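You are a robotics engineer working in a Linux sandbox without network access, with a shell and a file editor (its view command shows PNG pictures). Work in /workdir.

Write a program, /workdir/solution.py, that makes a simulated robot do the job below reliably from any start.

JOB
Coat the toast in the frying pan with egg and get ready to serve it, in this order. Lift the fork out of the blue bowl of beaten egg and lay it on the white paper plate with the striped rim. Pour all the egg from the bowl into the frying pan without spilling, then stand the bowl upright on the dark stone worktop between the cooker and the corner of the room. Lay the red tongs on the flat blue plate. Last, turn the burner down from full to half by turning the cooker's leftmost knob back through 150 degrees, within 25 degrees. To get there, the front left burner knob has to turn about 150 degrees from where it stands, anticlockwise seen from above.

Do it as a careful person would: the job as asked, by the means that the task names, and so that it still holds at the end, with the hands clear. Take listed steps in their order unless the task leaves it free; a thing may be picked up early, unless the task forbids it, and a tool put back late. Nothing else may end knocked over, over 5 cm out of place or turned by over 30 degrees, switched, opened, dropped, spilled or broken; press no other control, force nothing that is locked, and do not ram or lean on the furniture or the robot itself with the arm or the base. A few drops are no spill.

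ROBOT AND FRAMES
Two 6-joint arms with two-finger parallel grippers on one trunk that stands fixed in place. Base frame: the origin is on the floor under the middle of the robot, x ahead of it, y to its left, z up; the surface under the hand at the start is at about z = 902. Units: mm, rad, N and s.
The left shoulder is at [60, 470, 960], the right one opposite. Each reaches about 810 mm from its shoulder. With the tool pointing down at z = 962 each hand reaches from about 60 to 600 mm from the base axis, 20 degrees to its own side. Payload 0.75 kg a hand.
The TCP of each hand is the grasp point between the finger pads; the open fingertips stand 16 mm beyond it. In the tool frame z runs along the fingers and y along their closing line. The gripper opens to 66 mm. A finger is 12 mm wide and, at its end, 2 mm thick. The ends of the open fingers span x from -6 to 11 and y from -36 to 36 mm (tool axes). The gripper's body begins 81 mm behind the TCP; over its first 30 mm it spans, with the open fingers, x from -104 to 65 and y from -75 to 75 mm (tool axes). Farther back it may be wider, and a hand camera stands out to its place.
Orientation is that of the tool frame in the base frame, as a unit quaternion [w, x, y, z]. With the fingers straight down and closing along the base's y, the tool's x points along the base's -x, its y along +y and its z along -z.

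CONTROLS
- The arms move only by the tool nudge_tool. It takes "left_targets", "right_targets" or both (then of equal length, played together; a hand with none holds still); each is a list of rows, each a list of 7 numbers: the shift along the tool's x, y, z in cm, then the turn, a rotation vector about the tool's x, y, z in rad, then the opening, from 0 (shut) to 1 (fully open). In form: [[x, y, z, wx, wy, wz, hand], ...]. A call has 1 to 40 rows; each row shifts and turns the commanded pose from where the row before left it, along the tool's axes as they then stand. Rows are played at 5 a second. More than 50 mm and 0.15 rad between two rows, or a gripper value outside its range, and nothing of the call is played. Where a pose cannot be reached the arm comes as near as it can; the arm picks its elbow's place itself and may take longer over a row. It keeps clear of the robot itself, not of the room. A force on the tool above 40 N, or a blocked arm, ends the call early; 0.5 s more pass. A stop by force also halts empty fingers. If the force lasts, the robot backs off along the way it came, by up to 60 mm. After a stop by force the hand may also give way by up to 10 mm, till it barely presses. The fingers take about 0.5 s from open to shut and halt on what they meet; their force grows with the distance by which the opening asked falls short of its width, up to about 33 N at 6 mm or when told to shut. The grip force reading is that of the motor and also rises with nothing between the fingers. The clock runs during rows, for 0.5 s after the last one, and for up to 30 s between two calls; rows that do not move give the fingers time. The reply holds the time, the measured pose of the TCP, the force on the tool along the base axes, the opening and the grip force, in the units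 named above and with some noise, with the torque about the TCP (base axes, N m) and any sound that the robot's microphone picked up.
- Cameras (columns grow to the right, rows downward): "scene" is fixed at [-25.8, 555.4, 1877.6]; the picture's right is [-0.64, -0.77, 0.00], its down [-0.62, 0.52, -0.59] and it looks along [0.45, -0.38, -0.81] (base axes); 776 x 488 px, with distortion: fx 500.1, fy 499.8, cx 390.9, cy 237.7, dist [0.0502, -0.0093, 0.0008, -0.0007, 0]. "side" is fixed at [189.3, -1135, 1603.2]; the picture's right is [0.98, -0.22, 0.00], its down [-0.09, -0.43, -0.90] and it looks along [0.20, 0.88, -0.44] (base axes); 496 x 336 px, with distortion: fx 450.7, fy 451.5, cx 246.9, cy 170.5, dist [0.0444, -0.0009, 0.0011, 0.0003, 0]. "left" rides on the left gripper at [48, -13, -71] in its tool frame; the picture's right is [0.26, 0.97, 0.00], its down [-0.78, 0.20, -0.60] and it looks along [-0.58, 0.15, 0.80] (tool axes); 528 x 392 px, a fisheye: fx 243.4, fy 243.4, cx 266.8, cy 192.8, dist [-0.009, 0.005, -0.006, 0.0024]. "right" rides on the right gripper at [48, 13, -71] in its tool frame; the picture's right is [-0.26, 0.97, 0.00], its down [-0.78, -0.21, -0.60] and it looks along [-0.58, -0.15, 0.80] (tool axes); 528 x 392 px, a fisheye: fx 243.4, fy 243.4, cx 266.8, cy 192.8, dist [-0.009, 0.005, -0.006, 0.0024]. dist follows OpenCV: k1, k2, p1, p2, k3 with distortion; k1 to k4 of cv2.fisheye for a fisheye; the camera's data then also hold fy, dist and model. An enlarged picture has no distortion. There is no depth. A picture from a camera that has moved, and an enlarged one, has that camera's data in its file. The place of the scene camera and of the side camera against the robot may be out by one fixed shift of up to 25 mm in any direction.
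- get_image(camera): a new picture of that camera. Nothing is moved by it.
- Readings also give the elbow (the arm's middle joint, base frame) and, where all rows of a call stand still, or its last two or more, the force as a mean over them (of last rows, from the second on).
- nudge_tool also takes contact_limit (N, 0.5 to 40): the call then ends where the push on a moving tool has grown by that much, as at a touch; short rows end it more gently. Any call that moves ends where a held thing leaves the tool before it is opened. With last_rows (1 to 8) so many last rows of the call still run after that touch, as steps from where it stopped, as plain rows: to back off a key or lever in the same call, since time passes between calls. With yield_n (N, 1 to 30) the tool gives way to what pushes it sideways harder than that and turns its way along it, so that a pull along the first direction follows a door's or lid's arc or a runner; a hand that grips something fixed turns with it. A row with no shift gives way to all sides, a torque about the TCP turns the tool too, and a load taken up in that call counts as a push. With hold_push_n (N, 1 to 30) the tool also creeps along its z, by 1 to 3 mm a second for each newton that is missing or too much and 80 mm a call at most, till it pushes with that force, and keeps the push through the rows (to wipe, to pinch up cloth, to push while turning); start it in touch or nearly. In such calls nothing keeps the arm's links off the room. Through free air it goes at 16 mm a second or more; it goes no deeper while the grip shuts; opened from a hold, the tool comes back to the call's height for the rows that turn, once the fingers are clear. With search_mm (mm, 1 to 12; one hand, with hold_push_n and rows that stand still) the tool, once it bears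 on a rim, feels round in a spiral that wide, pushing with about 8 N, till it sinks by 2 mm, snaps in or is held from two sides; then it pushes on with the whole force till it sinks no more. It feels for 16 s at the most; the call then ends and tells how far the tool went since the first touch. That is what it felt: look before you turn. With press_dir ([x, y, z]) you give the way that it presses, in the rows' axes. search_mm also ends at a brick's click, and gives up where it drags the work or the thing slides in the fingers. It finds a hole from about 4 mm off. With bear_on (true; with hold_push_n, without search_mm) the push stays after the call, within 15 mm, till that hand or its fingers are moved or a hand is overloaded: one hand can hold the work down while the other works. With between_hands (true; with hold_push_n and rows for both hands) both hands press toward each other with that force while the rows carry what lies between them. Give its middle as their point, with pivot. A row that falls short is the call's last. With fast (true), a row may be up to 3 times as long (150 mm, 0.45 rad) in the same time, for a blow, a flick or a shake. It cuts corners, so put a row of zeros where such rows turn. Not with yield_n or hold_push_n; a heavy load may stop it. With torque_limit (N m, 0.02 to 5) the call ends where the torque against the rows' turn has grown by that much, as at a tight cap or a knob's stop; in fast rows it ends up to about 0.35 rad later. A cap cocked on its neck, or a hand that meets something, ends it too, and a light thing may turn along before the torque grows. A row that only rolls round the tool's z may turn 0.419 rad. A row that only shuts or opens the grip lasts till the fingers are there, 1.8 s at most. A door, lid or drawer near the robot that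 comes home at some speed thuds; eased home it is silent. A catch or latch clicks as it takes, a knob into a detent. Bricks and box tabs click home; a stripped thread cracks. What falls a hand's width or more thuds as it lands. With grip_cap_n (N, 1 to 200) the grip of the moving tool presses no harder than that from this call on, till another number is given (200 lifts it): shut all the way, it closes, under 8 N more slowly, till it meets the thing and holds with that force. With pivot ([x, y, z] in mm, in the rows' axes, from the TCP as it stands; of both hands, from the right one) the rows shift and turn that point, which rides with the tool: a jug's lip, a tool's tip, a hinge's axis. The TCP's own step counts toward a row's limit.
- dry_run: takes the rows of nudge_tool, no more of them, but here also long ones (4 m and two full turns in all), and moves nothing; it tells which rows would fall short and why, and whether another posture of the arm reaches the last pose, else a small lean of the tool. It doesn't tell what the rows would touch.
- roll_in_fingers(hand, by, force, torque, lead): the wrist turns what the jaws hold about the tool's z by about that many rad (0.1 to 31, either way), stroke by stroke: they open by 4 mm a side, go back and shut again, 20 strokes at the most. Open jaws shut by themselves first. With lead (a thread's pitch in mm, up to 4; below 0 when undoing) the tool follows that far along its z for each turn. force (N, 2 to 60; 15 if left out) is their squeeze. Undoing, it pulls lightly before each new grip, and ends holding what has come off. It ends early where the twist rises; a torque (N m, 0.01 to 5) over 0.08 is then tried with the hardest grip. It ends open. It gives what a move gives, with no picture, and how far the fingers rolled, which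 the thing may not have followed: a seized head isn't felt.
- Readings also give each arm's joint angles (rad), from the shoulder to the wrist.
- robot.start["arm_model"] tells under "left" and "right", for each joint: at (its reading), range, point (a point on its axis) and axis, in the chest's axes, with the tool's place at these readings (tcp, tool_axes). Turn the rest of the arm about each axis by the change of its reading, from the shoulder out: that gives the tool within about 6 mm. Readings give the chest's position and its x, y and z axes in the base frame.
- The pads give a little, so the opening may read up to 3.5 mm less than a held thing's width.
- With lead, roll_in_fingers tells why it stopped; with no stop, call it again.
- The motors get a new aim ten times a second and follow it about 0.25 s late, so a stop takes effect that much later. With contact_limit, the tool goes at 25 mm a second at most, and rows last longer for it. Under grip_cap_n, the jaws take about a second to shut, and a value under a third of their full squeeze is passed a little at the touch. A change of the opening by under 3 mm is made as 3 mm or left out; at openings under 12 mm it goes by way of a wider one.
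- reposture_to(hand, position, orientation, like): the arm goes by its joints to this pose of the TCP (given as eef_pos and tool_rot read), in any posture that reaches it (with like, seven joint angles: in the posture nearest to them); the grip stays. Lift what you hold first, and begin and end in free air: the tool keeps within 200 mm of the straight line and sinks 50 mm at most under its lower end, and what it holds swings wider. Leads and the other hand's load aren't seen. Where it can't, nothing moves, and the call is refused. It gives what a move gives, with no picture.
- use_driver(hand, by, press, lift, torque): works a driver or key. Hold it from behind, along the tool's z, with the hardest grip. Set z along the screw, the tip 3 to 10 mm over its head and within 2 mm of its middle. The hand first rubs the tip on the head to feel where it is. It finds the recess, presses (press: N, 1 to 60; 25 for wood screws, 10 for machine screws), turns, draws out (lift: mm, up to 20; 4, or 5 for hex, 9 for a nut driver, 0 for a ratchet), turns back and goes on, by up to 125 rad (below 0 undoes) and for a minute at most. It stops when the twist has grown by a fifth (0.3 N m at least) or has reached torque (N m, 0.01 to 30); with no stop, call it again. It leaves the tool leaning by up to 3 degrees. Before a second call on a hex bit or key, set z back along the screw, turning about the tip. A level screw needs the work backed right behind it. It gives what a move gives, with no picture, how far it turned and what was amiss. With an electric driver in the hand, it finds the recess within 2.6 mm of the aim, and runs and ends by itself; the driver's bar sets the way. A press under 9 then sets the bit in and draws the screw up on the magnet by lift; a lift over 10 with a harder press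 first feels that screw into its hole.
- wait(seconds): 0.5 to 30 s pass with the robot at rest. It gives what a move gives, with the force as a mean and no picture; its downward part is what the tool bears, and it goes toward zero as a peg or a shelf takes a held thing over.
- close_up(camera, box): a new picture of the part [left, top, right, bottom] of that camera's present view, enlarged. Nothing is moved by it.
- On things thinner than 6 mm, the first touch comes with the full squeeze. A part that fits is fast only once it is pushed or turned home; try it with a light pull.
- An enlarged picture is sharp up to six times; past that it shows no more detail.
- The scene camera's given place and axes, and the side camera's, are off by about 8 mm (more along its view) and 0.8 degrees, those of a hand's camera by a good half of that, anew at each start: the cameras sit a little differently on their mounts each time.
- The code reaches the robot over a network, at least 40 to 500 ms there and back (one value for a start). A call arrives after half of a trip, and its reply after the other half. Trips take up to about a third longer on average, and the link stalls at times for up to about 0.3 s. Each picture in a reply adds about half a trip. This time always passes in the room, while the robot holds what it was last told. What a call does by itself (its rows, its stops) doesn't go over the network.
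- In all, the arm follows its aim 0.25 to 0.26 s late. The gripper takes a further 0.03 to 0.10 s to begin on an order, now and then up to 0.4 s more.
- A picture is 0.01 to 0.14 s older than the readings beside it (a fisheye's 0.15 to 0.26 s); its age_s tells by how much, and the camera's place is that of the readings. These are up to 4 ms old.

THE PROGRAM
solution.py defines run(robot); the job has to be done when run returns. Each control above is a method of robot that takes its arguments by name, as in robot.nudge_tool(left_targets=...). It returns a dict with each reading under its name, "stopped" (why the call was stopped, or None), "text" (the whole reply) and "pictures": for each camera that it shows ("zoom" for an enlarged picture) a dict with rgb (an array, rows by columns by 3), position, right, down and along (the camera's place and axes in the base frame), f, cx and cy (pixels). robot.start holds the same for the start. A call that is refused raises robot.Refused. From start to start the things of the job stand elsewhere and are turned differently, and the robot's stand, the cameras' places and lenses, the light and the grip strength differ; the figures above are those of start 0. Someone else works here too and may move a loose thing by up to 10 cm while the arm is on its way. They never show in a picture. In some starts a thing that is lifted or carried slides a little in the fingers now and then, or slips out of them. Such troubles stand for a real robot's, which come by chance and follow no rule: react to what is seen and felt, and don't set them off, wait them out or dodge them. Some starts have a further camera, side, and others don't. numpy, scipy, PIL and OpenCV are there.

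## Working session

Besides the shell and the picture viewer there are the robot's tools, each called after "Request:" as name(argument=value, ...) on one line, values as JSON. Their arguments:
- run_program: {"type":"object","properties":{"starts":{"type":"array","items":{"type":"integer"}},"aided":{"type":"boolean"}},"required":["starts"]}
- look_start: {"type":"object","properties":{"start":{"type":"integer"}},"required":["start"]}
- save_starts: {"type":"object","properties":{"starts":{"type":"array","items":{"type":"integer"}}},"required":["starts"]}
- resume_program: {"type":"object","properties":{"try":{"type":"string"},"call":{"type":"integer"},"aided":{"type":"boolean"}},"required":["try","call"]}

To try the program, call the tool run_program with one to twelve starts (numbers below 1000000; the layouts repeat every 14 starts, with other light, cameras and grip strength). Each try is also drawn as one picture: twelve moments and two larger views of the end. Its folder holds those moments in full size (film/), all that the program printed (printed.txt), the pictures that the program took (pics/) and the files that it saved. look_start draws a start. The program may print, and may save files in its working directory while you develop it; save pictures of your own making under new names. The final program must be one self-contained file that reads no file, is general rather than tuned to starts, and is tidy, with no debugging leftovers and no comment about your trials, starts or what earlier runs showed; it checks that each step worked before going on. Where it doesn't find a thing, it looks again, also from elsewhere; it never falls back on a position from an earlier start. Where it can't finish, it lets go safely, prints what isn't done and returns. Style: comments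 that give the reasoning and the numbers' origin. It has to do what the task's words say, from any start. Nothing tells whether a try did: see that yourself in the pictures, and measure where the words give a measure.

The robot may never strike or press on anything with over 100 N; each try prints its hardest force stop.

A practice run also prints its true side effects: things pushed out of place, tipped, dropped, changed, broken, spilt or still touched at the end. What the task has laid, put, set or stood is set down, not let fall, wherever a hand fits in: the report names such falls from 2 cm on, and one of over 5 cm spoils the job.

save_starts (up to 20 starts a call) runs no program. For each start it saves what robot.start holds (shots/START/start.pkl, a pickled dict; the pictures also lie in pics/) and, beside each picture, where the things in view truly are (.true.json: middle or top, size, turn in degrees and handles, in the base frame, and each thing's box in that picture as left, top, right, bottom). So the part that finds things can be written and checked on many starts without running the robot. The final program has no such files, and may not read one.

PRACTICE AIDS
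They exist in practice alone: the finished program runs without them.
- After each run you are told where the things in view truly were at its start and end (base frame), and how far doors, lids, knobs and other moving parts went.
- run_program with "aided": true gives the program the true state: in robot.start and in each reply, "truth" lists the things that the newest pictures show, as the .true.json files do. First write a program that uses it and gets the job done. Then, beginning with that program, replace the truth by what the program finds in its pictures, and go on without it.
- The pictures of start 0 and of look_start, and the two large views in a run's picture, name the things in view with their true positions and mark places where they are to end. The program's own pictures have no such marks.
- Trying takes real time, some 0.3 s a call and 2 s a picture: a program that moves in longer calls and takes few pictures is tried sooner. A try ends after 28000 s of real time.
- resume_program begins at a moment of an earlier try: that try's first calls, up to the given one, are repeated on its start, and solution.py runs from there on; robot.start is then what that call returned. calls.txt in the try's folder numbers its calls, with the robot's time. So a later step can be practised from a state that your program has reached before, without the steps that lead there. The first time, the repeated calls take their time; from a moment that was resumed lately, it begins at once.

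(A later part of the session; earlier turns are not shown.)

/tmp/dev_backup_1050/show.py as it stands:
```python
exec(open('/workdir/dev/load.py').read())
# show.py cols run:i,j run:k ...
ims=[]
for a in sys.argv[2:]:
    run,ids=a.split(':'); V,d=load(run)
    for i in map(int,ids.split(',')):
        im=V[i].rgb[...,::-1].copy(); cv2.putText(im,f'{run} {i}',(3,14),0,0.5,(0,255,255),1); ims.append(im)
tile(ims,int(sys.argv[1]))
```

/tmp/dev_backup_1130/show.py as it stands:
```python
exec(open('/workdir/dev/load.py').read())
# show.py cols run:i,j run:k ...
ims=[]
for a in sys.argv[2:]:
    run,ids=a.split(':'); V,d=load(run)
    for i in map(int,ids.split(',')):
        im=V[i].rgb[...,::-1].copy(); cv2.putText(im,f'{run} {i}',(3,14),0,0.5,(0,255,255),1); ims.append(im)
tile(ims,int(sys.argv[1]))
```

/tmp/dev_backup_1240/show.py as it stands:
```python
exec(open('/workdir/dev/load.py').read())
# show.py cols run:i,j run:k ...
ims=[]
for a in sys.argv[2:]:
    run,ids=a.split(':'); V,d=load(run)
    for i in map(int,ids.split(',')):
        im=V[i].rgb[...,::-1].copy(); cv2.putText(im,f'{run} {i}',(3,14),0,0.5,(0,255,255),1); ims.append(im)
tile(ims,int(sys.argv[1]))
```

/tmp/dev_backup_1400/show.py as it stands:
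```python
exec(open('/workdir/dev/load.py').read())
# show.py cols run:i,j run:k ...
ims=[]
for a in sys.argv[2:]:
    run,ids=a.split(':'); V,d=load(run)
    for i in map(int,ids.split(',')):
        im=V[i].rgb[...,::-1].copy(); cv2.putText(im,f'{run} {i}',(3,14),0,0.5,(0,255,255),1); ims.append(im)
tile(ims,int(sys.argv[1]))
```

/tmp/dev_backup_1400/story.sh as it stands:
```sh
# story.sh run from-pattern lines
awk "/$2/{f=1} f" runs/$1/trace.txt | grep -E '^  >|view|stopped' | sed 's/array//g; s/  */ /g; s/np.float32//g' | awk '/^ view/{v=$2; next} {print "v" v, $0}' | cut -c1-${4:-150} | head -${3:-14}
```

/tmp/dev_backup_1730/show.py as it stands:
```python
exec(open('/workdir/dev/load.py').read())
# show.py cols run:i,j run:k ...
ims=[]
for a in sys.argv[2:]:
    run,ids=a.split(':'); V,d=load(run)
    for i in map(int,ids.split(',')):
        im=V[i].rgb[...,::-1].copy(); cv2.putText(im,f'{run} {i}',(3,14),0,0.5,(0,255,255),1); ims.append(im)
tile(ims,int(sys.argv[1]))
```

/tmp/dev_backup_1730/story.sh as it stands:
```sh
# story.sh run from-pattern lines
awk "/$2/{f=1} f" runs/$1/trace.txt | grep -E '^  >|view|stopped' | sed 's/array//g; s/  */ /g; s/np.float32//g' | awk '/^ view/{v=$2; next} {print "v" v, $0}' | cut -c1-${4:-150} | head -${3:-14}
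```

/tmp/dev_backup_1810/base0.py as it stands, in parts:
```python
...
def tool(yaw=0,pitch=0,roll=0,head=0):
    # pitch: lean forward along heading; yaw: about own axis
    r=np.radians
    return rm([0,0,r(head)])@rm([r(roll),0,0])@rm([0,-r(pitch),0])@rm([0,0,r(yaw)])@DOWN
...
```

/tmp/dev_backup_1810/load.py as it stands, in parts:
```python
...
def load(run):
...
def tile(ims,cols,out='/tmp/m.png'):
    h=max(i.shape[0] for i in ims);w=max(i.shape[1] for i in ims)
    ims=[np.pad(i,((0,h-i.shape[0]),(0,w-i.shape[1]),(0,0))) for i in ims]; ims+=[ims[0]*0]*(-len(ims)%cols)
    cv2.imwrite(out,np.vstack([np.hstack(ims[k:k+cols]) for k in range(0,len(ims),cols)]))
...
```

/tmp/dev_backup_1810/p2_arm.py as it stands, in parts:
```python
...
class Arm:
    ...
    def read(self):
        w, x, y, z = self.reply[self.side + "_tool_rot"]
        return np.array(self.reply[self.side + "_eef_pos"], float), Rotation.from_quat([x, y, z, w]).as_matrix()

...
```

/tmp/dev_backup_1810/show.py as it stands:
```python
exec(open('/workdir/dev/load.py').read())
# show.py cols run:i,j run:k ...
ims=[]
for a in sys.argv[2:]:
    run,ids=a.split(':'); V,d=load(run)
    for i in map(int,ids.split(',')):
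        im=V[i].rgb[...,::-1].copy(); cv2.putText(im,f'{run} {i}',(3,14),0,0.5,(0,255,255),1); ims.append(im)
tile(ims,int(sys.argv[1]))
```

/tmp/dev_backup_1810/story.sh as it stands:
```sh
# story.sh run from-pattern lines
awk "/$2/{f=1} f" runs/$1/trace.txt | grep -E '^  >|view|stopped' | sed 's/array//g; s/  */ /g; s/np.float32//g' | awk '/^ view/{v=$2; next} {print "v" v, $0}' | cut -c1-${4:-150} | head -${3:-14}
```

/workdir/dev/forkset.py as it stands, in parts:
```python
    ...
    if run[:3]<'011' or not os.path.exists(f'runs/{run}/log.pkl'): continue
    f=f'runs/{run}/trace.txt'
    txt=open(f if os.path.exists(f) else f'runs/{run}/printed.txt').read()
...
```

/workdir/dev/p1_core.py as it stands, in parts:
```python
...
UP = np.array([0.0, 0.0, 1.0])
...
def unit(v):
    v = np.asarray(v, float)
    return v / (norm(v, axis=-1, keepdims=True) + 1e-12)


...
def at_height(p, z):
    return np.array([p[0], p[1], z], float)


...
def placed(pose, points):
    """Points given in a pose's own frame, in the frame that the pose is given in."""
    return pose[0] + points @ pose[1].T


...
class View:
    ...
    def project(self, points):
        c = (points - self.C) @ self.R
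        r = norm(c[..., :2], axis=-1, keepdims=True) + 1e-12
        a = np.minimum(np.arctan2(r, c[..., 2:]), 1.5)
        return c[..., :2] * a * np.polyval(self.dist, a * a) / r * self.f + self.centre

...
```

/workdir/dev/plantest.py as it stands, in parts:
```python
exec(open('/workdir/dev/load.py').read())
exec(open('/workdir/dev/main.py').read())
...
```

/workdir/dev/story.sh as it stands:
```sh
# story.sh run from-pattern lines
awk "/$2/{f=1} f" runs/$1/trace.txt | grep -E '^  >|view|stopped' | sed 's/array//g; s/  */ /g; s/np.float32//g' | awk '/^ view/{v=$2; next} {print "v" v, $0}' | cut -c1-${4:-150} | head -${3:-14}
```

Request:
run_program(starts=[56,70,84,98,112])

```text
start 56: the program ran to its end; ended at 346 s after 146 calls; force stops 0; side effects: none; picture: runs/026_start56/film.png
truly, at the start (base frame, mm): salad fork middle [514.0, 307.0, 930.0], turned -175.0 degrees; paper plate middle [516.0, 536.0, 923.0], turned -8.0 degrees; plastic bowl middle [513.0, 308.0, 943.0], turned 175.0 degrees; frying pan middle [525.0, 45.0, 955.0], turned -179.0 degrees; corner worktop top [700.0, 460.0, 914.0], turned -90.0 degrees; tongs middle [465.0, -235.0, 929.0], turned -90.0 degrees; side plate middle [622.0, -250.0, 924.0], turned 94.0 degrees; front left burner knob middle [350.0, 102.0, 901.0], turned to 300.0 degrees (shut 0.0, open 300.0); front right burner knob middle [350.0, -482.0, 901.0], turned to 0.0 degrees (shut 0.0, open 300.0); rear right burner knob middle [350.0, -393.0, 901.0], turned to 0.0 degrees (shut 0.0, open 300.0); oven dial middle [339.0, -285.0, 899.0], turned to 0.0 degrees (shut 0.0, open 280.0); butter pat middle [487.0, 521.0, 921.0]; rear left burner knob middle [350.0, 13.0, 901.0], turned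 to 0.0 degrees (shut 0.0, open 300.0)
truly, at the end (base frame, mm): salad fork middle [527.0, 519.0, 936.0], turned 119.0 degrees; paper plate middle [516.0, 536.0, 923.0], turned -8.0 degrees; plastic bowl middle [579.0, 329.0, 943.0], turned -163.0 degrees; frying pan middle [525.0, 45.0, 955.0], turned -178.0 degrees; corner worktop top [700.0, 460.0, 914.0], turned -90.0 degrees; tongs middle [633.0, -260.0, 946.0], turned -136.0 degrees; side plate middle [622.0, -250.0, 924.0], turned 94.0 degrees; front left burner knob middle [350.0, 102.0, 901.0], turned to 149.6 degrees (shut 0.0, open 300.0); rear right burner knob middle [350.0, -393.0, 901.0], turned to 0.0 degrees (shut 0.0, open 300.0); oven dial middle [339.0, -285.0, 899.0], turned to 0.0 degrees (shut 0.0, open 280.0); front right burner knob middle [350.0, -482.0, 901.0], turned to 0.0 degrees (shut 0.0, open 300.0); butter pat middle [487.0, 521.0, 921.0]; coffee maker switch middle [366.0, 738.0, 1126.0], slid to 0.0 (shut 0.0, open 16.0); coffee maker lid middle [364.0, 794.0, 1143.0], turned to -0.0 degrees (shut 0.0, open 95.0); rear left burner knob middle [350.0, 13.0, 901.0], turned to 0.0 degrees (shut 0.0, open 300.0)
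truly, parts that move: front left burner knob turns from 0 (shut) to 300 (open) degrees: 300 at the start, 149.6 to 300 on the way, 149.6 at the end; front right burner knob turns from 0 (shut) to 300 (open) degrees: 0 at the start, 0 to 0 on the way, 0 at the end; rear right burner knob turns from 0 (shut) to 300 (open) degrees: 0 at the start, 0 to 0 on the way, 0 at the end; oven dial turns from 0 (shut) to 280 (open) degrees: 0 at the start, 0 to 0 on the way, 0 at the end; rear left burner knob turns from 0 (shut) to 300 (open) degrees: 0 at the start, 0 to 0 on the way, 0 at the end; pan cabinet drawer slides from 0 (shut) to 392 (open) mm: 0 at the start, 0 to 0 on the way, 0 at the end; coffee maker switch slides from 0 (shut) to 16 (open) mm: 0 at the start, 0 to 0 on the way, 0 at the end; coffee maker lid turns from 0 (shut) to 95 (open) degrees: -0 at the start, -0 to -0 on the way, -0 at the end

start 70: the program ran to its end; ended at 308 s after 146 calls; force stops 0; side effects: none; picture: runs/026_start70/film.png
truly, at the start (base frame, mm): salad fork middle [514.0, 307.0, 930.0], turned -175.0 degrees; paper plate middle [516.0, 536.0, 923.0], turned -8.0 degrees; plastic bowl middle [513.0, 308.0, 943.0], turned 175.0 degrees; frying pan middle [525.0, 45.0, 955.0], turned -179.0 degrees; corner worktop top [700.0, 460.0, 914.0], turned -90.0 degrees; tongs middle [465.0, -235.0, 929.0], turned -90.0 degrees; side plate middle [622.0, -250.0, 924.0], turned 94.0 degrees; front left burner knob middle [350.0, 102.0, 901.0], turned to 300.0 degrees (shut 0.0, open 300.0); front right burner knob middle [350.0, -482.0, 901.0], turned to 0.0 degrees (shut 0.0, open 300.0); rear right burner knob middle [350.0, -393.0, 901.0], turned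 to 0.0 degrees (shut 0.0, open 300.0); oven dial middle [339.0, -285.0, 899.0], turned to 0.0 degrees (shut 0.0, open 280.0); butter pat middle [487.0, 521.0, 921.0]; rear left burner knob middle [350.0, 13.0, 901.0], turned to 0.0 degrees (shut 0.0, open 300.0)
truly, at the end (base frame, mm): salad fork middle [527.0, 519.0, 936.0], turned 120.0 degrees; paper plate middle [516.0, 536.0, 923.0], turned -8.0 degrees; plastic bowl middle [573.0, 326.0, 943.0], turned 180.0 degrees; frying pan middle [525.0, 45.0, 955.0], turned -178.0 degrees; corner worktop top [700.0, 460.0, 914.0], turned -90.0 degrees; tongs middle [633.0, -264.0, 946.0], turned -135.0 degrees; side plate middle [622.0, -250.0, 924.0], turned 94.0 degrees; front left burner knob middle [350.0, 102.0, 901.0], turned to 148.0 degrees (shut 0.0, open 300.0); rear right burner knob middle [350.0, -393.0, 901.0], turned to 0.0 degrees (shut 0.0, open 300.0); oven dial middle [339.0, -285.0, 899.0], turned to 0.0 degrees (shut 0.0, open 280.0); front right burner knob middle [350.0, -482.0, 901.0], turned to 0.0 degrees (shut 0.0, open 300.0); butter pat middle [487.0, 521.0, 921.0]; coffee maker switch middle [366.0, 738.0, 1126.0], slid to 0.0 (shut 0.0, open 16.0); coffee maker lid middle [364.0, 794.0, 1143.0], turned to -0.0 degrees (shut 0.0, open 95.0); rear left burner knob middle [350.0, 13.0, 901.0], turned to 0.0 degrees (shut 0.0, open 300.0)
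truly, parts that move: front left burner knob turns from 0 (shut) to 300 (open) degrees: 300 at the start, 148 to 300 on the way, 148 at the end; front right burner knob turns from 0 (shut) to 300 (open) degrees: 0 at the start, 0 to 0 on the way, 0 at the end; rear right burner knob turns from 0 (shut) to 300 (open) degrees: 0 at the start, 0 to 0 on the way, 0 at the end; oven dial turns from 0 (shut) to 280 (open) degrees: 0 at the start, 0 to 0 on the way, 0 at the end; rear left burner knob turns from 0 (shut) to 300 (open) degrees: 0 at the start, 0 to 0 on the way, 0 at the end; pan cabinet drawer slides from 0 (shut) to 392 (open) mm: 0 at the start, 0 to 0 on the way, 0 at the end; coffee maker switch slides from 0 (shut) to 16 (open) mm: 0 at the start, 0 to 0 on the way, 0 at the end; coffee maker lid turns from 0 (shut) to 95 (open) degrees: -0 at the start, -0 to -0 on the way, -0 at the end

start 84: the program ran to its end; ended at 287 s after 146 calls; force stops 0; side effects: none; picture: runs/026_start84/film.png
truly, at the start (base frame, mm): salad fork middle [514.0, 307.0, 930.0], turned -175.0 degrees; paper plate middle [516.0, 536.0, 923.0], turned -8.0 degrees; plastic bowl middle [513.0, 308.0, 943.0], turned 175.0 degrees; frying pan middle [525.0, 45.0, 955.0], turned -179.0 degrees; corner worktop top [700.0, 460.0, 914.0], turned -90.0 degrees; tongs middle [465.0, -235.0, 929.0], turned -90.0 degrees; side plate middle [622.0, -250.0, 924.0], turned 94.0 degrees; front left burner knob middle [350.0, 102.0, 901.0], turned to 300.0 degrees (shut 0.0, open 300.0); front right burner knob middle [350.0, -482.0, 901.0], turned to 0.0 degrees (shut 0.0, open 300.0); rear right burner knob middle [350.0, -393.0, 901.0], turned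 to 0.0 degrees (shut 0.0, open 300.0); oven dial middle [339.0, -285.0, 899.0], turned to 0.0 degrees (shut 0.0, open 280.0); butter pat middle [487.0, 521.0, 921.0]; rear left burner knob middle [350.0, 13.0, 901.0], turned to 0.0 degrees (shut 0.0, open 300.0)
truly, at the end (base frame, mm): salad fork middle [527.0, 520.0, 936.0], turned 120.0 degrees; paper plate middle [516.0, 536.0, 923.0], turned -8.0 degrees; plastic bowl middle [575.0, 330.0, 943.0], turned -179.0 degrees; frying pan middle [525.0, 45.0, 955.0], turned -178.0 degrees; corner worktop top [700.0, 460.0, 914.0], turned -90.0 degrees; tongs middle [631.0, -263.0, 946.0], turned -136.0 degrees; side plate middle [622.0, -250.0, 924.0], turned 94.0 degrees; front left burner knob middle [350.0, 102.0, 901.0], turned to 148.9 degrees (shut 0.0, open 300.0); rear right burner knob middle [350.0, -393.0, 901.0], turned to 0.0 degrees (shut 0.0, open 300.0); oven dial middle [339.0, -285.0, 899.0], turned to 0.0 degrees (shut 0.0, open 280.0); front right burner knob middle [350.0, -482.0, 901.0], turned to 0.0 degrees (shut 0.0, open 300.0); butter pat middle [487.0, 521.0, 921.0]; coffee maker switch middle [366.0, 738.0, 1126.0], slid to 0.0 (shut 0.0, open 16.0); coffee maker lid middle [364.0, 794.0, 1143.0], turned to -0.0 degrees (shut 0.0, open 95.0); rear left burner knob middle [350.0, 13.0, 901.0], turned to 0.0 degrees (shut 0.0, open 300.0); steel carafe middle [376.0, 784.0, 980.0], turned -32.0 degrees
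truly, parts that move: front left burner knob turns from 0 (shut) to 300 (open) degrees: 300 at the start, 148.9 to 300 on the way, 148.9 at the end; front right burner knob turns from 0 (shut) to 300 (open) degrees: 0 at the start, 0 to 0 on the way, 0 at the end; rear right burner knob turns from 0 (shut) to 300 (open) degrees: 0 at the start, 0 to 0 on the way, 0 at the end; oven dial turns from 0 (shut) to 280 (open) degrees: 0 at the start, 0 to 0 on the way, 0 at the end; rear left burner knob turns from 0 (shut) to 300 (open) degrees: 0 at the start, 0 to 0 on the way, 0 at the end; pan cabinet drawer slides from 0 (shut) to 392 (open) mm: 0 at the start, 0 to 0 on the way, 0 at the end; coffee maker switch slides from 0 (shut) to 16 (open) mm: 0 at the start, 0 to 0 on the way, 0 at the end; coffee maker lid turns from 0 (shut) to 95 (open) degrees: -0 at the start, -0 to -0 on the way, -0 at the end

start 98: the program ran to its end; ended at 294 s after 151 calls; force stops 0; side effects: none; picture: runs/026_start98/film.png
truly, at the start (base frame, mm): salad fork middle [514.0, 307.0, 930.0], turned -175.0 degrees; paper plate middle [516.0, 536.0, 923.0], turned -8.0 degrees; plastic bowl middle [513.0, 308.0, 943.0], turned 175.0 degrees; frying pan middle [525.0, 45.0, 955.0], turned -179.0 degrees; corner worktop top [700.0, 460.0, 914.0], turned -90.0 degrees; tongs middle [465.0, -235.0, 929.0], turned -90.0 degrees; side plate middle [622.0, -250.0, 924.0], turned 94.0 degrees; front left burner knob middle [350.0, 102.0, 901.0], turned to 300.0 degrees (shut 0.0, open 300.0); front right burner knob middle [350.0, -482.0, 901.0], turned to 0.0 degrees (shut 0.0, open 300.0); rear right burner knob middle [350.0, -393.0, 901.0], turned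 to 0.0 degrees (shut 0.0, open 300.0); oven dial middle [339.0, -285.0, 899.0], turned to 0.0 degrees (shut 0.0, open 280.0); rear left burner knob middle [350.0, 13.0, 901.0], turned to 0.0 degrees (shut 0.0, open 300.0)
truly, at the end (base frame, mm): salad fork middle [527.0, 519.0, 936.0], turned 119.0 degrees; paper plate middle [516.0, 536.0, 923.0], turned -8.0 degrees; plastic bowl middle [580.0, 324.0, 943.0], turned 177.0 degrees; frying pan middle [525.0, 45.0, 955.0], turned -178.0 degrees; corner worktop top [700.0, 460.0, 914.0], turned -90.0 degrees; tongs middle [630.0, -262.0, 946.0], turned -137.0 degrees; side plate middle [622.0, -250.0, 924.0], turned 94.0 degrees; front left burner knob middle [350.0, 102.0, 901.0], turned to 149.2 degrees (shut 0.0, open 300.0); rear right burner knob middle [350.0, -393.0, 901.0], turned to 0.0 degrees (shut 0.0, open 300.0); oven dial middle [339.0, -285.0, 899.0], turned to 0.0 degrees (shut 0.0, open 280.0); front right burner knob middle [350.0, -482.0, 901.0], turned to 0.0 degrees (shut 0.0, open 300.0); butter pat middle [487.0, 521.0, 921.0]; coffee maker switch middle [366.0, 738.0, 1126.0], slid to 0.0 (shut 0.0, open 16.0); coffee maker lid middle [364.0, 794.0, 1143.0], turned to -0.0 degrees (shut 0.0, open 95.0); rear left burner knob middle [350.0, 13.0, 901.0], turned to 0.0 degrees (shut 0.0, open 300.0)
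truly, parts that move: front left burner knob turns from 0 (shut) to 300 (open) degrees: 300 at the start, 149.2 to 300 on the way, 149.2 at the end; front right burner knob turns from 0 (shut) to 300 (open) degrees: 0 at the start, 0 to 0 on the way, 0 at the end; rear right burner knob turns from 0 (shut) to 300 (open) degrees: 0 at the start, 0 to 0 on the way, 0 at the end; oven dial turns from 0 (shut) to 280 (open) degrees: 0 at the start, 0 to 0 on the way, 0 at the end; rear left burner knob turns from 0 (shut) to 300 (open) degrees: 0 at the start, 0 to 0 on the way, 0 at the end; pan cabinet drawer slides from 0 (shut) to 392 (open) mm: 0 at the start, 0 to 0 on the way, 0 at the end; coffee maker switch slides from 0 (shut) to 16 (open) mm: 0 at the start, 0 to 0 on the way, 0 at the end; coffee maker lid turns from 0 (shut) to 95 (open) degrees: -0 at the start, -0 to -0 on the way, -0 at the end

start 112: the program ran to its end; ended at 301 s after 147 calls; force stops 0; side effects: none; picture: runs/026_start112/film.png
truly, at the start (base frame, mm): salad fork middle [514.0, 307.0, 930.0], turned -175.0 degrees; paper plate middle [516.0, 536.0, 923.0], turned -8.0 degrees; plastic bowl middle [513.0, 308.0, 943.0], turned 175.0 degrees; frying pan middle [525.0, 45.0, 955.0], turned -179.0 degrees; corner worktop top [700.0, 460.0, 914.0], turned -90.0 degrees; tongs middle [465.0, -235.0, 929.0], turned -90.0 degrees; side plate middle [622.0, -250.0, 924.0], turned 94.0 degrees; front left burner knob middle [350.0, 102.0, 901.0], turned to 300.0 degrees (shut 0.0, open 300.0); front right burner knob middle [350.0, -482.0, 901.0], turned to 0.0 degrees (shut 0.0, open 300.0); rear right burner knob middle [350.0, -393.0, 901.0],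 turned to 0.0 degrees (shut 0.0, open 300.0); oven dial middle [339.0, -285.0, 899.0], turned to 0.0 degrees (shut 0.0, open 280.0); rear left burner knob middle [350.0, 13.0, 901.0], turned to 0.0 degrees (shut 0.0, open 300.0)
truly, at the end (base frame, mm): salad fork middle [525.0, 521.0, 936.0], turned 119.0 degrees; paper plate middle [516.0, 536.0, 923.0], turned -8.0 degrees; plastic bowl middle [581.0, 331.0, 943.0], turned -161.0 degrees; frying pan middle [525.0, 45.0, 955.0], turned -178.0 degrees; corner worktop top [700.0, 460.0, 914.0], turned -90.0 degrees; tongs middle [631.0, -264.0, 946.0], turned -137.0 degrees; side plate middle [622.0, -250.0, 924.0], turned 94.0 degrees; front left burner knob middle [350.0, 102.0, 901.0], turned to 145.7 degrees (shut 0.0, open 300.0); rear right burner knob middle [350.0, -393.0, 901.0], turned to 0.0 degrees (shut 0.0, open 300.0); oven dial middle [339.0, -285.0, 899.0], turned to 0.0 degrees (shut 0.0, open 280.0); front right burner knob middle [350.0, -482.0, 901.0], turned to 0.0 degrees (shut 0.0, open 300.0); butter pat middle [487.0, 522.0, 921.0]; coffee maker switch middle [366.0, 738.0, 1126.0], slid to 0.0 (shut 0.0, open 16.0); coffee maker lid middle [364.0, 794.0, 1143.0], turned to -0.0 degrees (shut 0.0, open 95.0); rear left burner knob middle [350.0, 13.0, 901.0], turned to 0.0 degrees (shut 0.0, open 300.0)
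truly, parts that move: front left burner knob turns from 0 (shut) to 300 (open) degrees: 300 at the start, 145.7 to 300 on the way, 145.7 at the end; front right burner knob turns from 0 (shut) to 300 (open) degrees: 0 at the start, 0 to 0 on the way, 0 at the end; rear right burner knob turns from 0 (shut) to 300 (open) degrees: 0 at the start, 0 to 0 on the way, 0 at the end; oven dial turns from 0 (shut) to 280 (open) degrees: 0 at the start, 0 to 0 on the way, 0 at the end; rear left burner knob turns from 0 (shut) to 300 (open) degrees: 0 at the start, 0 to 0 on the way, 0 at the end; pan cabinet drawer slides from 0 (shut) to 392 (open) mm: 0 at the start, 0 to 0 on the way, 0 at the end; coffee maker switch slides from 0 (shut) to 16 (open) mm: 0 at the start, 0 to 0 on the way, 0 at the end; coffee maker lid turns from 0 (shut) to 95 (open) degrees: -0 at the start, -0 to -0 on the way, -0 at the end
```

```bash
cd /workdir; for s in 56 70 84 98 112; do grep -E "> (turn|short|egg)" runs/026_start$s/trace.txt | cut -c1-70 | tr '\n' ' ' | sed 's/  */ /g'; echo; awk '/> turn /{f=1} f' runs/026_start$s/trace.txt | grep -A3 -B1 "> short" | grep t= | sed 's/.*off/   off/; s/rot=[^]]*]//; s/  */ /g' | tr '\n' '|'; echo; done; ls runs/024_start52/pics | grep png | sed 's/.png//; s/_left/L/; s/_right/R/' | tr '\n' ' '; echo; ls runs/024_start51/pics | grep png | sed 's/.png//; s/_left/L/; s/_right/R/' | tr '\n' ' '
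```

```text
 > egg 0.0 0.740 > turn 150.000 [ 39.1 28. 300. 3.1 31.6 19.3] > short 3.134 
 off=[-2.6 0.3 2.1] m=32 F=[-15. 17. 9.] w=34.8 g=2.5 | off=[-2.1 -0.7 1.5] m=33 F=[-11. 15. 5.] w=18.0 g=32.7 | off=[-0. 1. 2.7] m=34 F=[-10. 16. 8.] w=17.0 g=32.7 | off=[ 0.1 -0.6 3.1] m=33 F=[-8. 9. 5.] w=34.2 g=0.8 |
 > egg 0.0 0.779 > turn 150.000 [ 40.7 28. 300. 3.1 34.6 17.5] > short 1.755 
 off=[-1.1 -1.2 2.2] m=34 F=[-13. 16. 6.] w=34.3 g=0.8 | off=[-1.7 -1.4 0.8] m=35 F=[-11. 16. 5.] w=17.6 g=23.7 | off=[-0.5 1.3 2.6] m=35 F=[-6. 4. 11.] w=17.2 g=23.6 | off=[-0.8 0.4 2. ] m=34 F=[-3. 2. 8.] w=33.5 g=0.1 |
 > egg 0.0 0.765 > turn 150.000 [ 38.1 24. 280. 3.1 38.9 16.5] > short 0.0 
 off=[ 0.6 -0.6 0.3] m=40 F=[-8. 9. 3.] w=34.0 g=0.2 | off=[ 0.6 -0.7 0.3] m=40 F=[-8. 12. 2.] w=16.8 g=32.9 | off=[ 0.3 -0.4 0.9] m=38 F=[-3. -1. 8.] w=17.8 g=32.4 | off=[-0.2 -2.4 2.6] m=37 F=[-2. -2. 7.] w=33.0 g=0.0 |
 > egg 0.0 0.750 > turn 150.000 [ 39.1 28. 300. 3.1 32.9 18.6] > short 2.406 
 off=[-2. -0. 1.7] m=36 F=[-17. 20. 9.] w=34.8 g=3.0 | off=[-0.8 -1.3 2. ] m=36 F=[-13. 18. 7.] w=17.7 g=31.1 | off=[-1.4 -1.4 2.5] m=35 F=[-9. 11. 5.] w=17.1 g=31.1 | off=[-0.9 -2.3 2.7] m=34 F=[-7. 8. 6.] w=34.2 g=0.2 |
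 > egg 0.0 0.771 > turn 150.000 [ 38.4 24. 280. 3.1 37.8 16.4] > short 1.054 
 off=[-2.5 -1.1 0.5] m=40 F=[-10. 13. 5.] w=34.4 g=1.1 | off=[-1.2 -1.7 1.1] m=40 F=[-10. 13. 7.] w=16.8 g=33.1 | off=[1.2 0.7 2.5] m=40 F=[-6. 9. 6.] w=17.2 g=33.5 | off=[ 0.1 -1.4 3. ] m=40 F=[-4. 6. 5.] w=34.4 g=0.1 |
000L 000R 000_scene 000_side 002L 004L 006L 009L 011L 014L 016L 019L 021L 023L 026L 029L 033R 035R 037R 040R 042R 045R 047R 050R 052R 054R 057R 060L 062L 065L 067L 073L 080L 083L 085R 088L 091L 093L 097L 104L 106L 109L 111L 115L 121L 124L 127L 131L 134R 135L 137L 139L 142L 144L 146L 150L 151L 152R 154L 162L 164R 166R 168R 174R 182R 185L 187L 198L 
000L 000R 000_scene 000_side 002L 004L 007L 009L 012L 014L 017L 019L 022L 024L 026L 029L 033R 035R 037R 040R 042R 045R 047R 050R 052R 054R 057R 060L 062L 065L 069L 076L 083L 086L 088R 090L 094L 096L 100L 105R 106L 108R 109L 113R 114L 117R 118L 120R 121L 124L 126L 128L 131L 133L 137L 138L 139R 141L 149L 152R 154R 157R 163R 170R 173L 176L 188L 
```

```bash
cd /workdir; python3 - <<'E'
import cv2,numpy as np
a=[cv2.resize(cv2.imread(f'runs/024_start51/pics/{n}.png'),None,fx=.6,fy=.6) for n in '088_right 105_right 108_right 113_right 120_right 100_left 106_left 109_left 114_left 121_left'.split()]
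a+=[cv2.resize(cv2.imread(f'runs/024_start52/pics/{n}.png'),None,fx=.6,fy=.6) for n in '088_left 097_left 104_left 106_left 109_left 111_left 115_left 121_left 124_left 131_left'.split()]
cv2.imwrite('/tmp/m.png',np.vstack([np.hstack(a[i:i+5]) for i in range(0,20,5)]))
E
```

```text
(no output)
```

View /tmp/m.png

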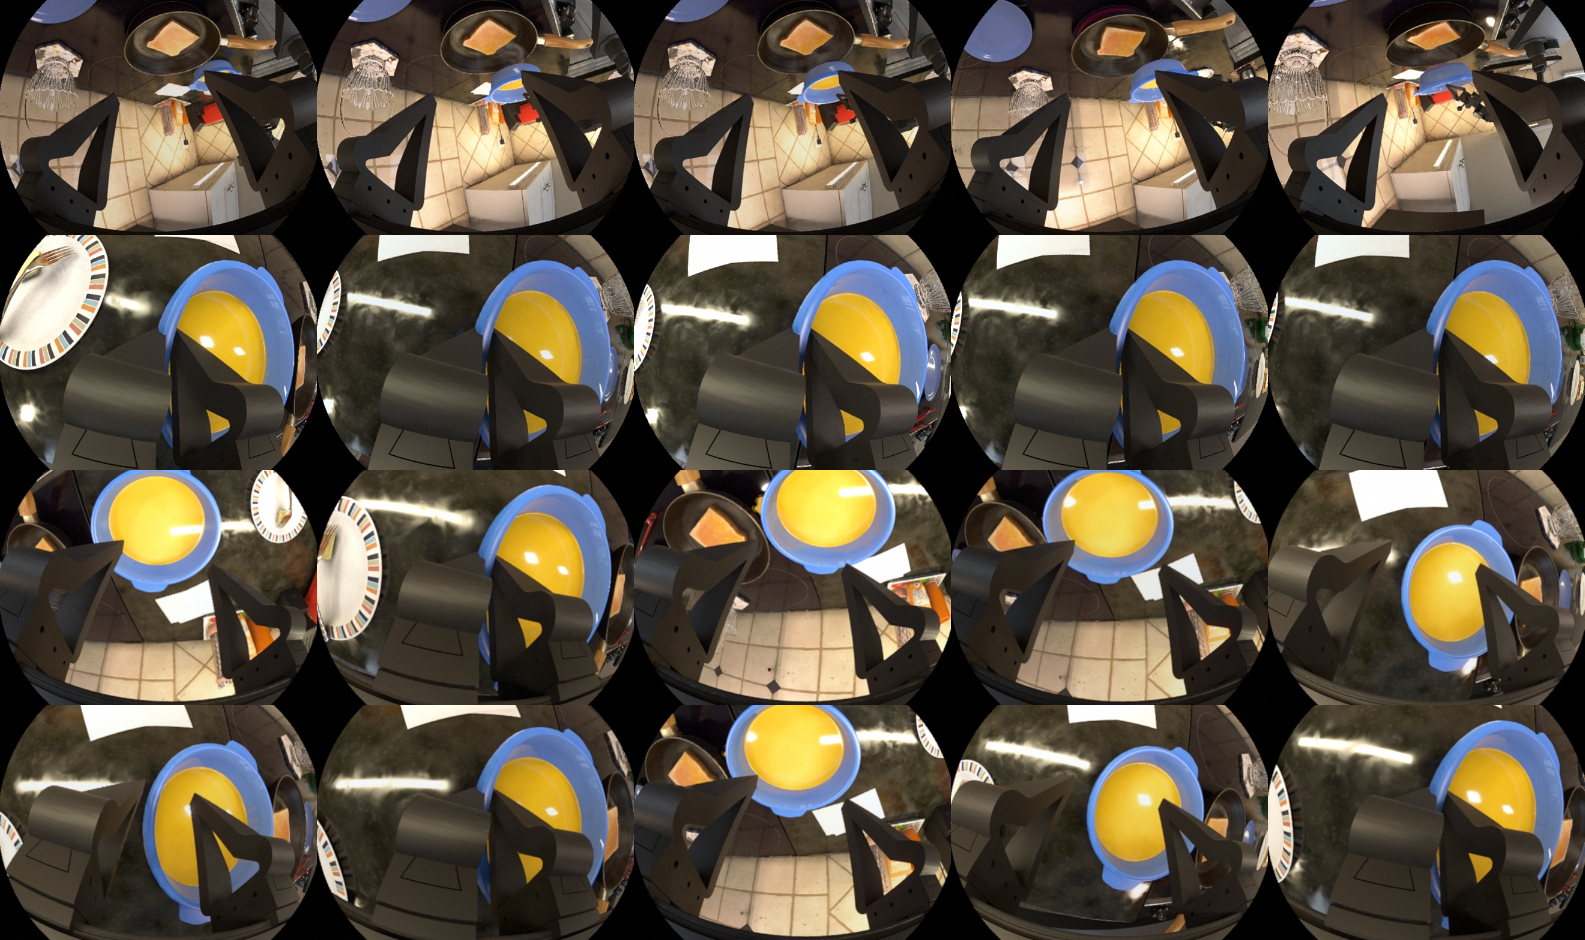

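Request:
run_program(starts=[51])

```text
start 51: the program ran to its end; ended at 311 s after 154 calls; force stops 0; side effects: side plate was pushed out of place; picture: runs/027_start51/film.png
truly, at the start (base frame, mm): salad fork middle [564.0, 267.0, 930.0], turned -6.0 degrees; paper plate middle [603.0, 486.0, 923.0], turned -175.0 degrees; plastic bowl middle [565.0, 266.0, 943.0], turned -16.0 degrees; frying pan middle [516.0, 25.0, 955.0], turned 155.0 degrees; corner worktop top [700.0, 410.0, 914.0], turned -90.0 degrees; tongs middle [465.0, -285.0, 929.0], turned -90.0 degrees; side plate middle [620.0, -326.0, 924.0], turned -104.0 degrees; front left burner knob middle [350.0, 52.0, 901.0], turned to 300.0 degrees (shut 0.0, open 300.0); rear right burner knob middle [350.0, -443.0, 901.0], turned to 0.0 degrees (shut 0.0, open 300.0); front right burner knob middle [350.0, -532.0, 901.0], turned to 0.0 degrees (shut 0.0, open 300.0); oven dial middle [339.0, -335.0, 899.0], turned to 0.0 degrees (shut 0.0, open 280.0); rear left burner knob middle [350.0, -37.0, 901.0], turned to 0.0 degrees (shut 0.0, open 300.0)
truly, at the end (base frame, mm): salad fork middle [593.0, 494.0, 936.0], turned -30.0 degrees; paper plate middle [603.0, 486.0, 923.0], turned -175.0 degrees; plastic bowl middle [545.0, 281.0, 943.0], turned -1.0 degrees; frying pan middle [515.0, 26.0, 955.0], turned 156.0 degrees; corner worktop top [700.0, 410.0, 914.0], turned -90.0 degrees; tongs middle [667.0, -174.0, 946.0], turned 17.0 degrees; side plate middle [673.0, -204.0, 924.0], turned -17.0 degrees; front left burner knob middle [350.0, 52.0, 901.0], turned to 149.5 degrees (shut 0.0, open 300.0); oven dial middle [339.0, -335.0, 899.0], turned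 to 0.0 degrees (shut 0.0, open 280.0); rear right burner knob middle [350.0, -443.0, 901.0], turned to 0.0 degrees (shut 0.0, open 300.0); front right burner knob middle [350.0, -532.0, 901.0], turned to 0.0 degrees (shut 0.0, open 300.0); coffee maker switch middle [366.0, 688.0, 1126.0], slid to 0.0 (shut 0.0, open 16.0); coffee maker lid middle [364.0, 744.0, 1143.0], turned to -0.0 degrees (shut 0.0, open 95.0); steel carafe middle [376.0, 734.0, 980.0], turned -32.0 degrees; rear left burner knob middle [350.0, -37.0, 901.0], turned to 0.0 degrees (shut 0.0, open 300.0); butter pat middle [628.0, 507.0, 921.0]
truly, parts that move: front left burner knob turns from 0 (shut) to 300 (open) degrees: 300 at the start, 149.5 to 300 on the way, 149.5 at the end; rear right burner knob turns from 0 (shut) to 300 (open) degrees: 0 at the start, 0 to 0 on the way, 0 at the end; front right burner knob turns from 0 (shut) to 300 (open) degrees: 0 at the start, 0 to 0 on the way, 0 at the end; oven dial turns from 0 (shut) to 280 (open) degrees: 0 at the start, 0 to 0 on the way, 0 at the end; rear left burner knob turns from 0 (shut) to 300 (open) degrees: 0 at the start, 0 to 0 on the way, 0 at the end; coffee maker switch slides from 0 (shut) to 16 (open) mm: 0 at the start, 0 to 0 on the way, 0 at the end; coffee maker lid turns from 0 (shut) to 95 (open) degrees: -0 at the start, -0 to -0 on the way, -0 at the end; pan cabinet drawer slides from 0 (shut) to 392 (open) mm: 0 at the start, 0 to 0 on the way, 0 at the end
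```

```bash
cd /workdir; sh dev/story.sh 027_start51 'STEP pouring' 30 170; for f in runs/02[2567]*/trace.txt runs/017*/trace.txt; do echo -n "$(echo $f | cut -d/ -f2 | sed 's/_start/:/') p$(grep -c '> pour' $f) n$(grep -c '> pan None' $f) s$(grep -c '> seat False' $f); "; done
```

```text
v  > STEP pouring the egg into the pan
v29  > pan (([594.1, -10.4, 965.3]), score=0.002) 
v30  > right sees pan (([585.3, -6.4, 962. ]), score=0.002)
v31  > bowl (([566.7, 265.7, 972.6]), score=0.003, ears=2.862) 
v31  > rim grip 38.018 90.0 [ 87. 1.9 -12. ]
v32  > bowl now [562.7 269.7 972.5]
v33  > bowl now [566.7 269.7 972.5]
v34  > seat True (([-0.1, -0. , 1.4]), ([-0.5, 0.4, 1.5]), 46, 58)
v34  > pour 24.170 (([-135., 135.]), 45)
v36  > seat True (([-0. , -0. , 5.1]), ([2. , 1.5, 1.4]), 38, 62)
v36  > pan (([593.9, -11. , 965.8]), score=0.002)
v37  > seat True (([0.1, 0. , 3. ]), ([ 1. , -0.7, 2.2]), 47, 59)
v38  > seat True (([-0.1, -0. , 1.9]), ([-0.3, -0.7, 1.6]), 46, 58)
v39  > seat True (([0. , 0. , 1.1]), ([-0.2, -0. , 2.7]), 47, 59)
v40  > seat True (([-0.1, -0. , 0.8]), ([-0. , 0.3, 2.9]), 47, 59)
v41  > seat True (([0.3, 0. , 0.1]), ([-0.1, 0.7, 2.9]), 47, 59)
v42  > seat True (([-0.2, -0. , 1.6]), ([-0.7, 0.7, 2.9]), 47, 60)
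v44  > egg 0.0 0.963
v44  > STEP standing the bowl on the worktop
v44  > stand [571.3 256.4 972.5]
v45  > seat True (([0.1, 0. , 1.1]), ([-4.5, 0.4, 2.9]), 46, 59)
v46  > bowl (([547. , 281. , 972.6]), score=0.002, ears=3.106) 
v46  > STEP laying the tongs on the blue plate
v47  > tongs (([ 456.1, -287.2, 930.5]), score=0.454, yaw=4.747) 
v47  > grip [-33.3 0. 7.3]
v48  > in place (([ 454.1, -289.2, 930.5]), score=0.617, yaw=4.712)
v49  > in place (([ 454.1, -289.2, 930.5]), score=0.641, yaw=4.712)
v49  > lay 7.207 -29.999
v51  > plate from above (([ 695.2, -265.1, 932.6]), score=0.002)
v51  > plate (([ 695.2, -265.1, 932.6]), score=0.002)
022:40 p3 n0 s0; 022:41 p1 n0 s0; 022:43 p3 n0 s0; 022:44 p1 n0 s0; 022:45 p0 n0 s0; 022:46 p3 n0 s0; 022:47 p2 n0 s0; 022:48 p1 n0 s0; 022:49 p2 n0 s0; 022:50 p3 n0 s0; 025:56 p3 n0 s0; 025:58 p2 n0 s0; 026:112 p2 n0 s0; 026:56 p2 n0 s0; 026:70 p1 n0 s0; 026:84 p1 n0 s0; 026:98 p2 n0 s0; 027:51 p1 n0 s0; 017:30 p0 n0 s0; 017:31 p1 n0 s0; 017:32 p1 n0 s0; 017:33 p3 n0 s0; 017:34 p1 n0 s0; 017:35 p1 n0 s0; 017:36 p2 n0 s0; 017:37 p1 n0 s0; 017:38 p2 n0 s0; 017:39 p1 n0 s0; 
```

```bash
cd /workdir; grep "blue plate (" runs/027_start51/trace.txt; awk '/STEP laying the tongs/{f=1} /STEP turning/{f=0} f' runs/027_start51/trace.txt | sed 's/wall=[0-9]* //; s/rot=[^]]*]//; s/  */ /g' | cut -c1-150; python3 dev/show.py 3 027_start51:47,49,50,51,52,53
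```

```text
  > blue plate (([ 618.1, -323.2,  929.2]), score=0.002)
 > STEP laying the tongs on the blue plate
 t=221.1 r n=12 p=[ 423. -311. 1114.] off=[ 1.9 -0.4 -1.1] m=70 F=[18. 7. 8.] w=66.0 g=0.1 
 view 47 right wall=1146
 > tongs (([ 456.1, -287.2, 930.5]), score=0.454, yaw=4.747) 
 > grip [-33.3 0. 7.3]
 t=227.8 r n=14 p=[ 455. -253. 1018.] off=[0.5 0.7 0.2] m=50 F=[-10. -8. -3.] w=66.0 g=0.1 
 view 48 right wall=1168
 > in place (([ 454.1, -289.2, 930.5]), score=0.617, yaw=4.712)
 t=229.8 r n=4 p=[ 454. -252. 974.] off=[-0.5 1.5 1.4] m=68 F=[4. 3. 6.] w=58.0 g=0.0 
 view 49 right wall=1189
 > in place (([ 454.1, -289.2, 930.5]), score=0.641, yaw=4.712)
 t=231.9 r n=5 p=[ 454. -254. 937.] off=[-1.2 -0.3 -0.7] m=81 F=[4. 4. 6.] w=58.0 g=0.0 
 t=233.8 r n=3 p=[ 454. -255. 935.] off=[-0.8 -1. -2.3] m=81 F=[-2. -2. 4.] w=11.8 g=30.2 
 t=235.3 r n=4 p=[ 453. -255. 951.] off=[-1.6 -1.3 -6.4] m=74 F=[ 1. 1. -9.] w=11.8 g=30.8 
 > lay 7.207 -29.999
 t=238.6 r n=13 p=[ 589. -308. 1002.] off=[-0.4 -1. -0. ] m=50 F=[5. 3. 8.] w=11.8 g=33.0 
 view 50 right wall=1217
 t=241.2 r n=8 p=[ 523. -369. 1114.] off=[-1.9 3.5 0.9] m=67 F=[17. 8. 4.] w=11.8 g=32.7 
 view 51 right wall=1229
 > plate from above (([ 695.2, -265.1, 932.6]), score=0.002)
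 t=243.8 r n=8 p=[ 591. -309. 1002.] off=[ 1.6 -1.1 0. ] m=48 F=[-23. -12. -7.] w=11.8 g=32.8 
 > plate (([ 695.2, -265.1, 932.6]), score=0.002)
 > lay 245.833 0.0
 t=246.6 r n=10 p=[ 663. -270. 1005.] off=[ 1.1 -2.7 3.3] m=14 F=[-16. -5. -3.] w=11.8 g=32.4 
 view 52 right wall=1276
 > plate (([ 675.3, -205. , 932.1]), score=0.002)
 > lay 208.803 0.0
 t=249.5 r n=9 p=[ 640. -208. 993.] off=[-2.3 -1.4 -8.2] m=14 F=[-33. -14. -11.] w=11.8 g=32.5 
 view 53 right wall=1290
 > plate (([ 676.1, -204.3, 932.3]), score=0.002)
 t=251.1 r n=3 p=[ 647. -205. 973.] off=[3.7 1.1 6.5] m=22 F=[27. 13. 7.] w=11.8 g=32.9 
 t=252.2 r n=2 p=[ 645. -206. 968.] off=[1.7 0. 1.4] m=24 F=[15. 6. 0.] w=11.8 g=33.3 
 t=254.1 r n=6 p=[ 642. -203. 948.] off=[-0.6 2.9 1.9] m=30 F=[26. 13. 5.] w=11.8 g=32.5 
 t=256.9 r n=2 p=[ 642. -202. 948.] off=[-1. 4.2 1.9] m=30 F=[0. 1. 1.] w=58.0 g=0.3 
 t=259.0 r n=7 p=[ 643. -206. 1027.] off=[-0.4 0.7 -4.8] m=0 F=[3. 3. 1.] w=58.0 g=0.1 
 t=265.1 r n=27 p=[ 581. -257. 1078.] off=[ 1.6 0.1 -5.2] m=37 F=[22. 10. 7.] w=66.0 g=0.0 
 view 54 right wall=1337
 > tongs (([ 674.7, -188.2, 944.5]), score=0.731, yaw=0.314) 
 t=270.7 r n=14 p=[ 296. -376. 1149.] off=[-4.2 0.3 3.9] m=67 F=[10. 6. 9.] w=66.0 g=0.1 
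```

View /tmp/m.png

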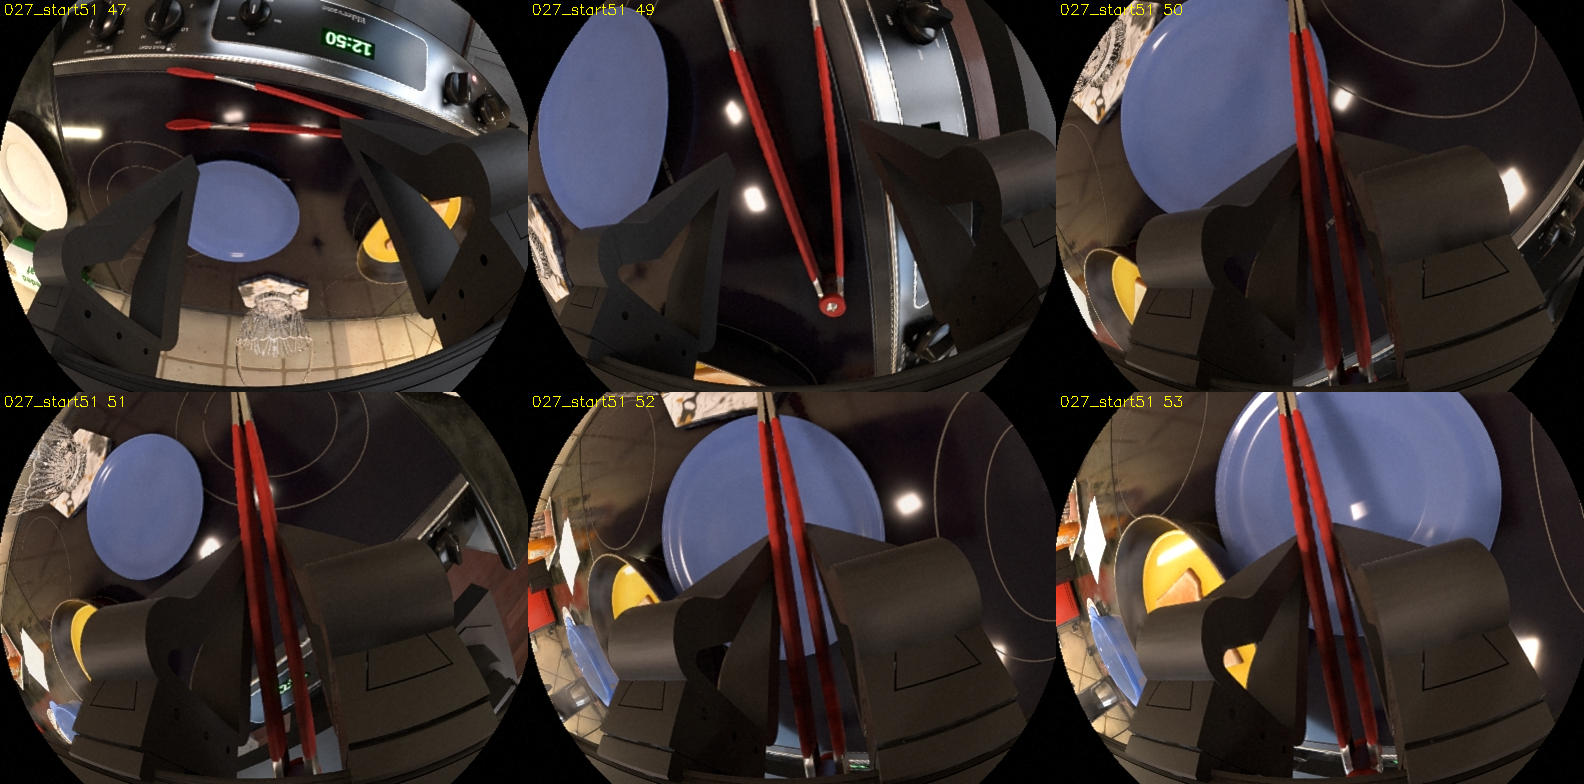

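```bash
cd /workdir; cat > /tmp/k4.py <<'E'
exec(open('/workdir/dev/load.py').read())
ims=[]
def held_views(run):
    txt=open(f'runs/{run}/trace.txt').read(); t=txt[txt.index('STEP laying the tongs'):]
    g=np.array(re.search(r'> grip \[(.*?)\]',t).group(1).split(),float)
    return g,[int(x) for x in re.findall(r'view (\d+) right',t)]
for run,ks in ('027_start51',(3,5)),('026_start56',(3,)),('025_start58',(3,)):
    V,d=load(run); g,ids=held_views(run)
    for k in ks:
        v=V[ids[k]]; im=v.rgb[...,::-1].copy(); v0=V[ids[2]]
        R=v0.tool[1]; ax=unit(at_height(R[:,0],0)); ax=ax*np.sign(ax@[0,-1,0]); 
        lean=R.T@ax; dn=R.T@-UP
        for u in (-136,-100,-50,0,36,81,136):
            p=placed(v.tool,(u-g[0])*lean+g[2]*dn); cv2.circle(im,tuple(v.project(p).astype(int)),3,(0,255,0),-1)
        print(run,g,lean.round(2),v.opening); ims.append(im)
tile(ims,2)
E
python3 /tmp/k4.py; ls runs/027_start51/film
```

```text
027_start51 [-33.3   0.    7.3] [ 0.9 -0.   0.4] 11.8
027_start51 [-33.3   0.    7.3] [ 0.9 -0.   0.4] 11.8
026_start56 [-25.3  -0.    6.5] [-0.8 -0.  -0.6] 12.0
025_start58 [-31.7   0.    7.8] [ 1.  -0.   0.2] 11.9
00_0s.png
01_16s.png
02_39s.png
03_58s.png
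04_104s.png
05_123s.png
06_139s.png
07_167s.png
08_201s.png
09_244s.png
10_271s.png
11_311s.png
```

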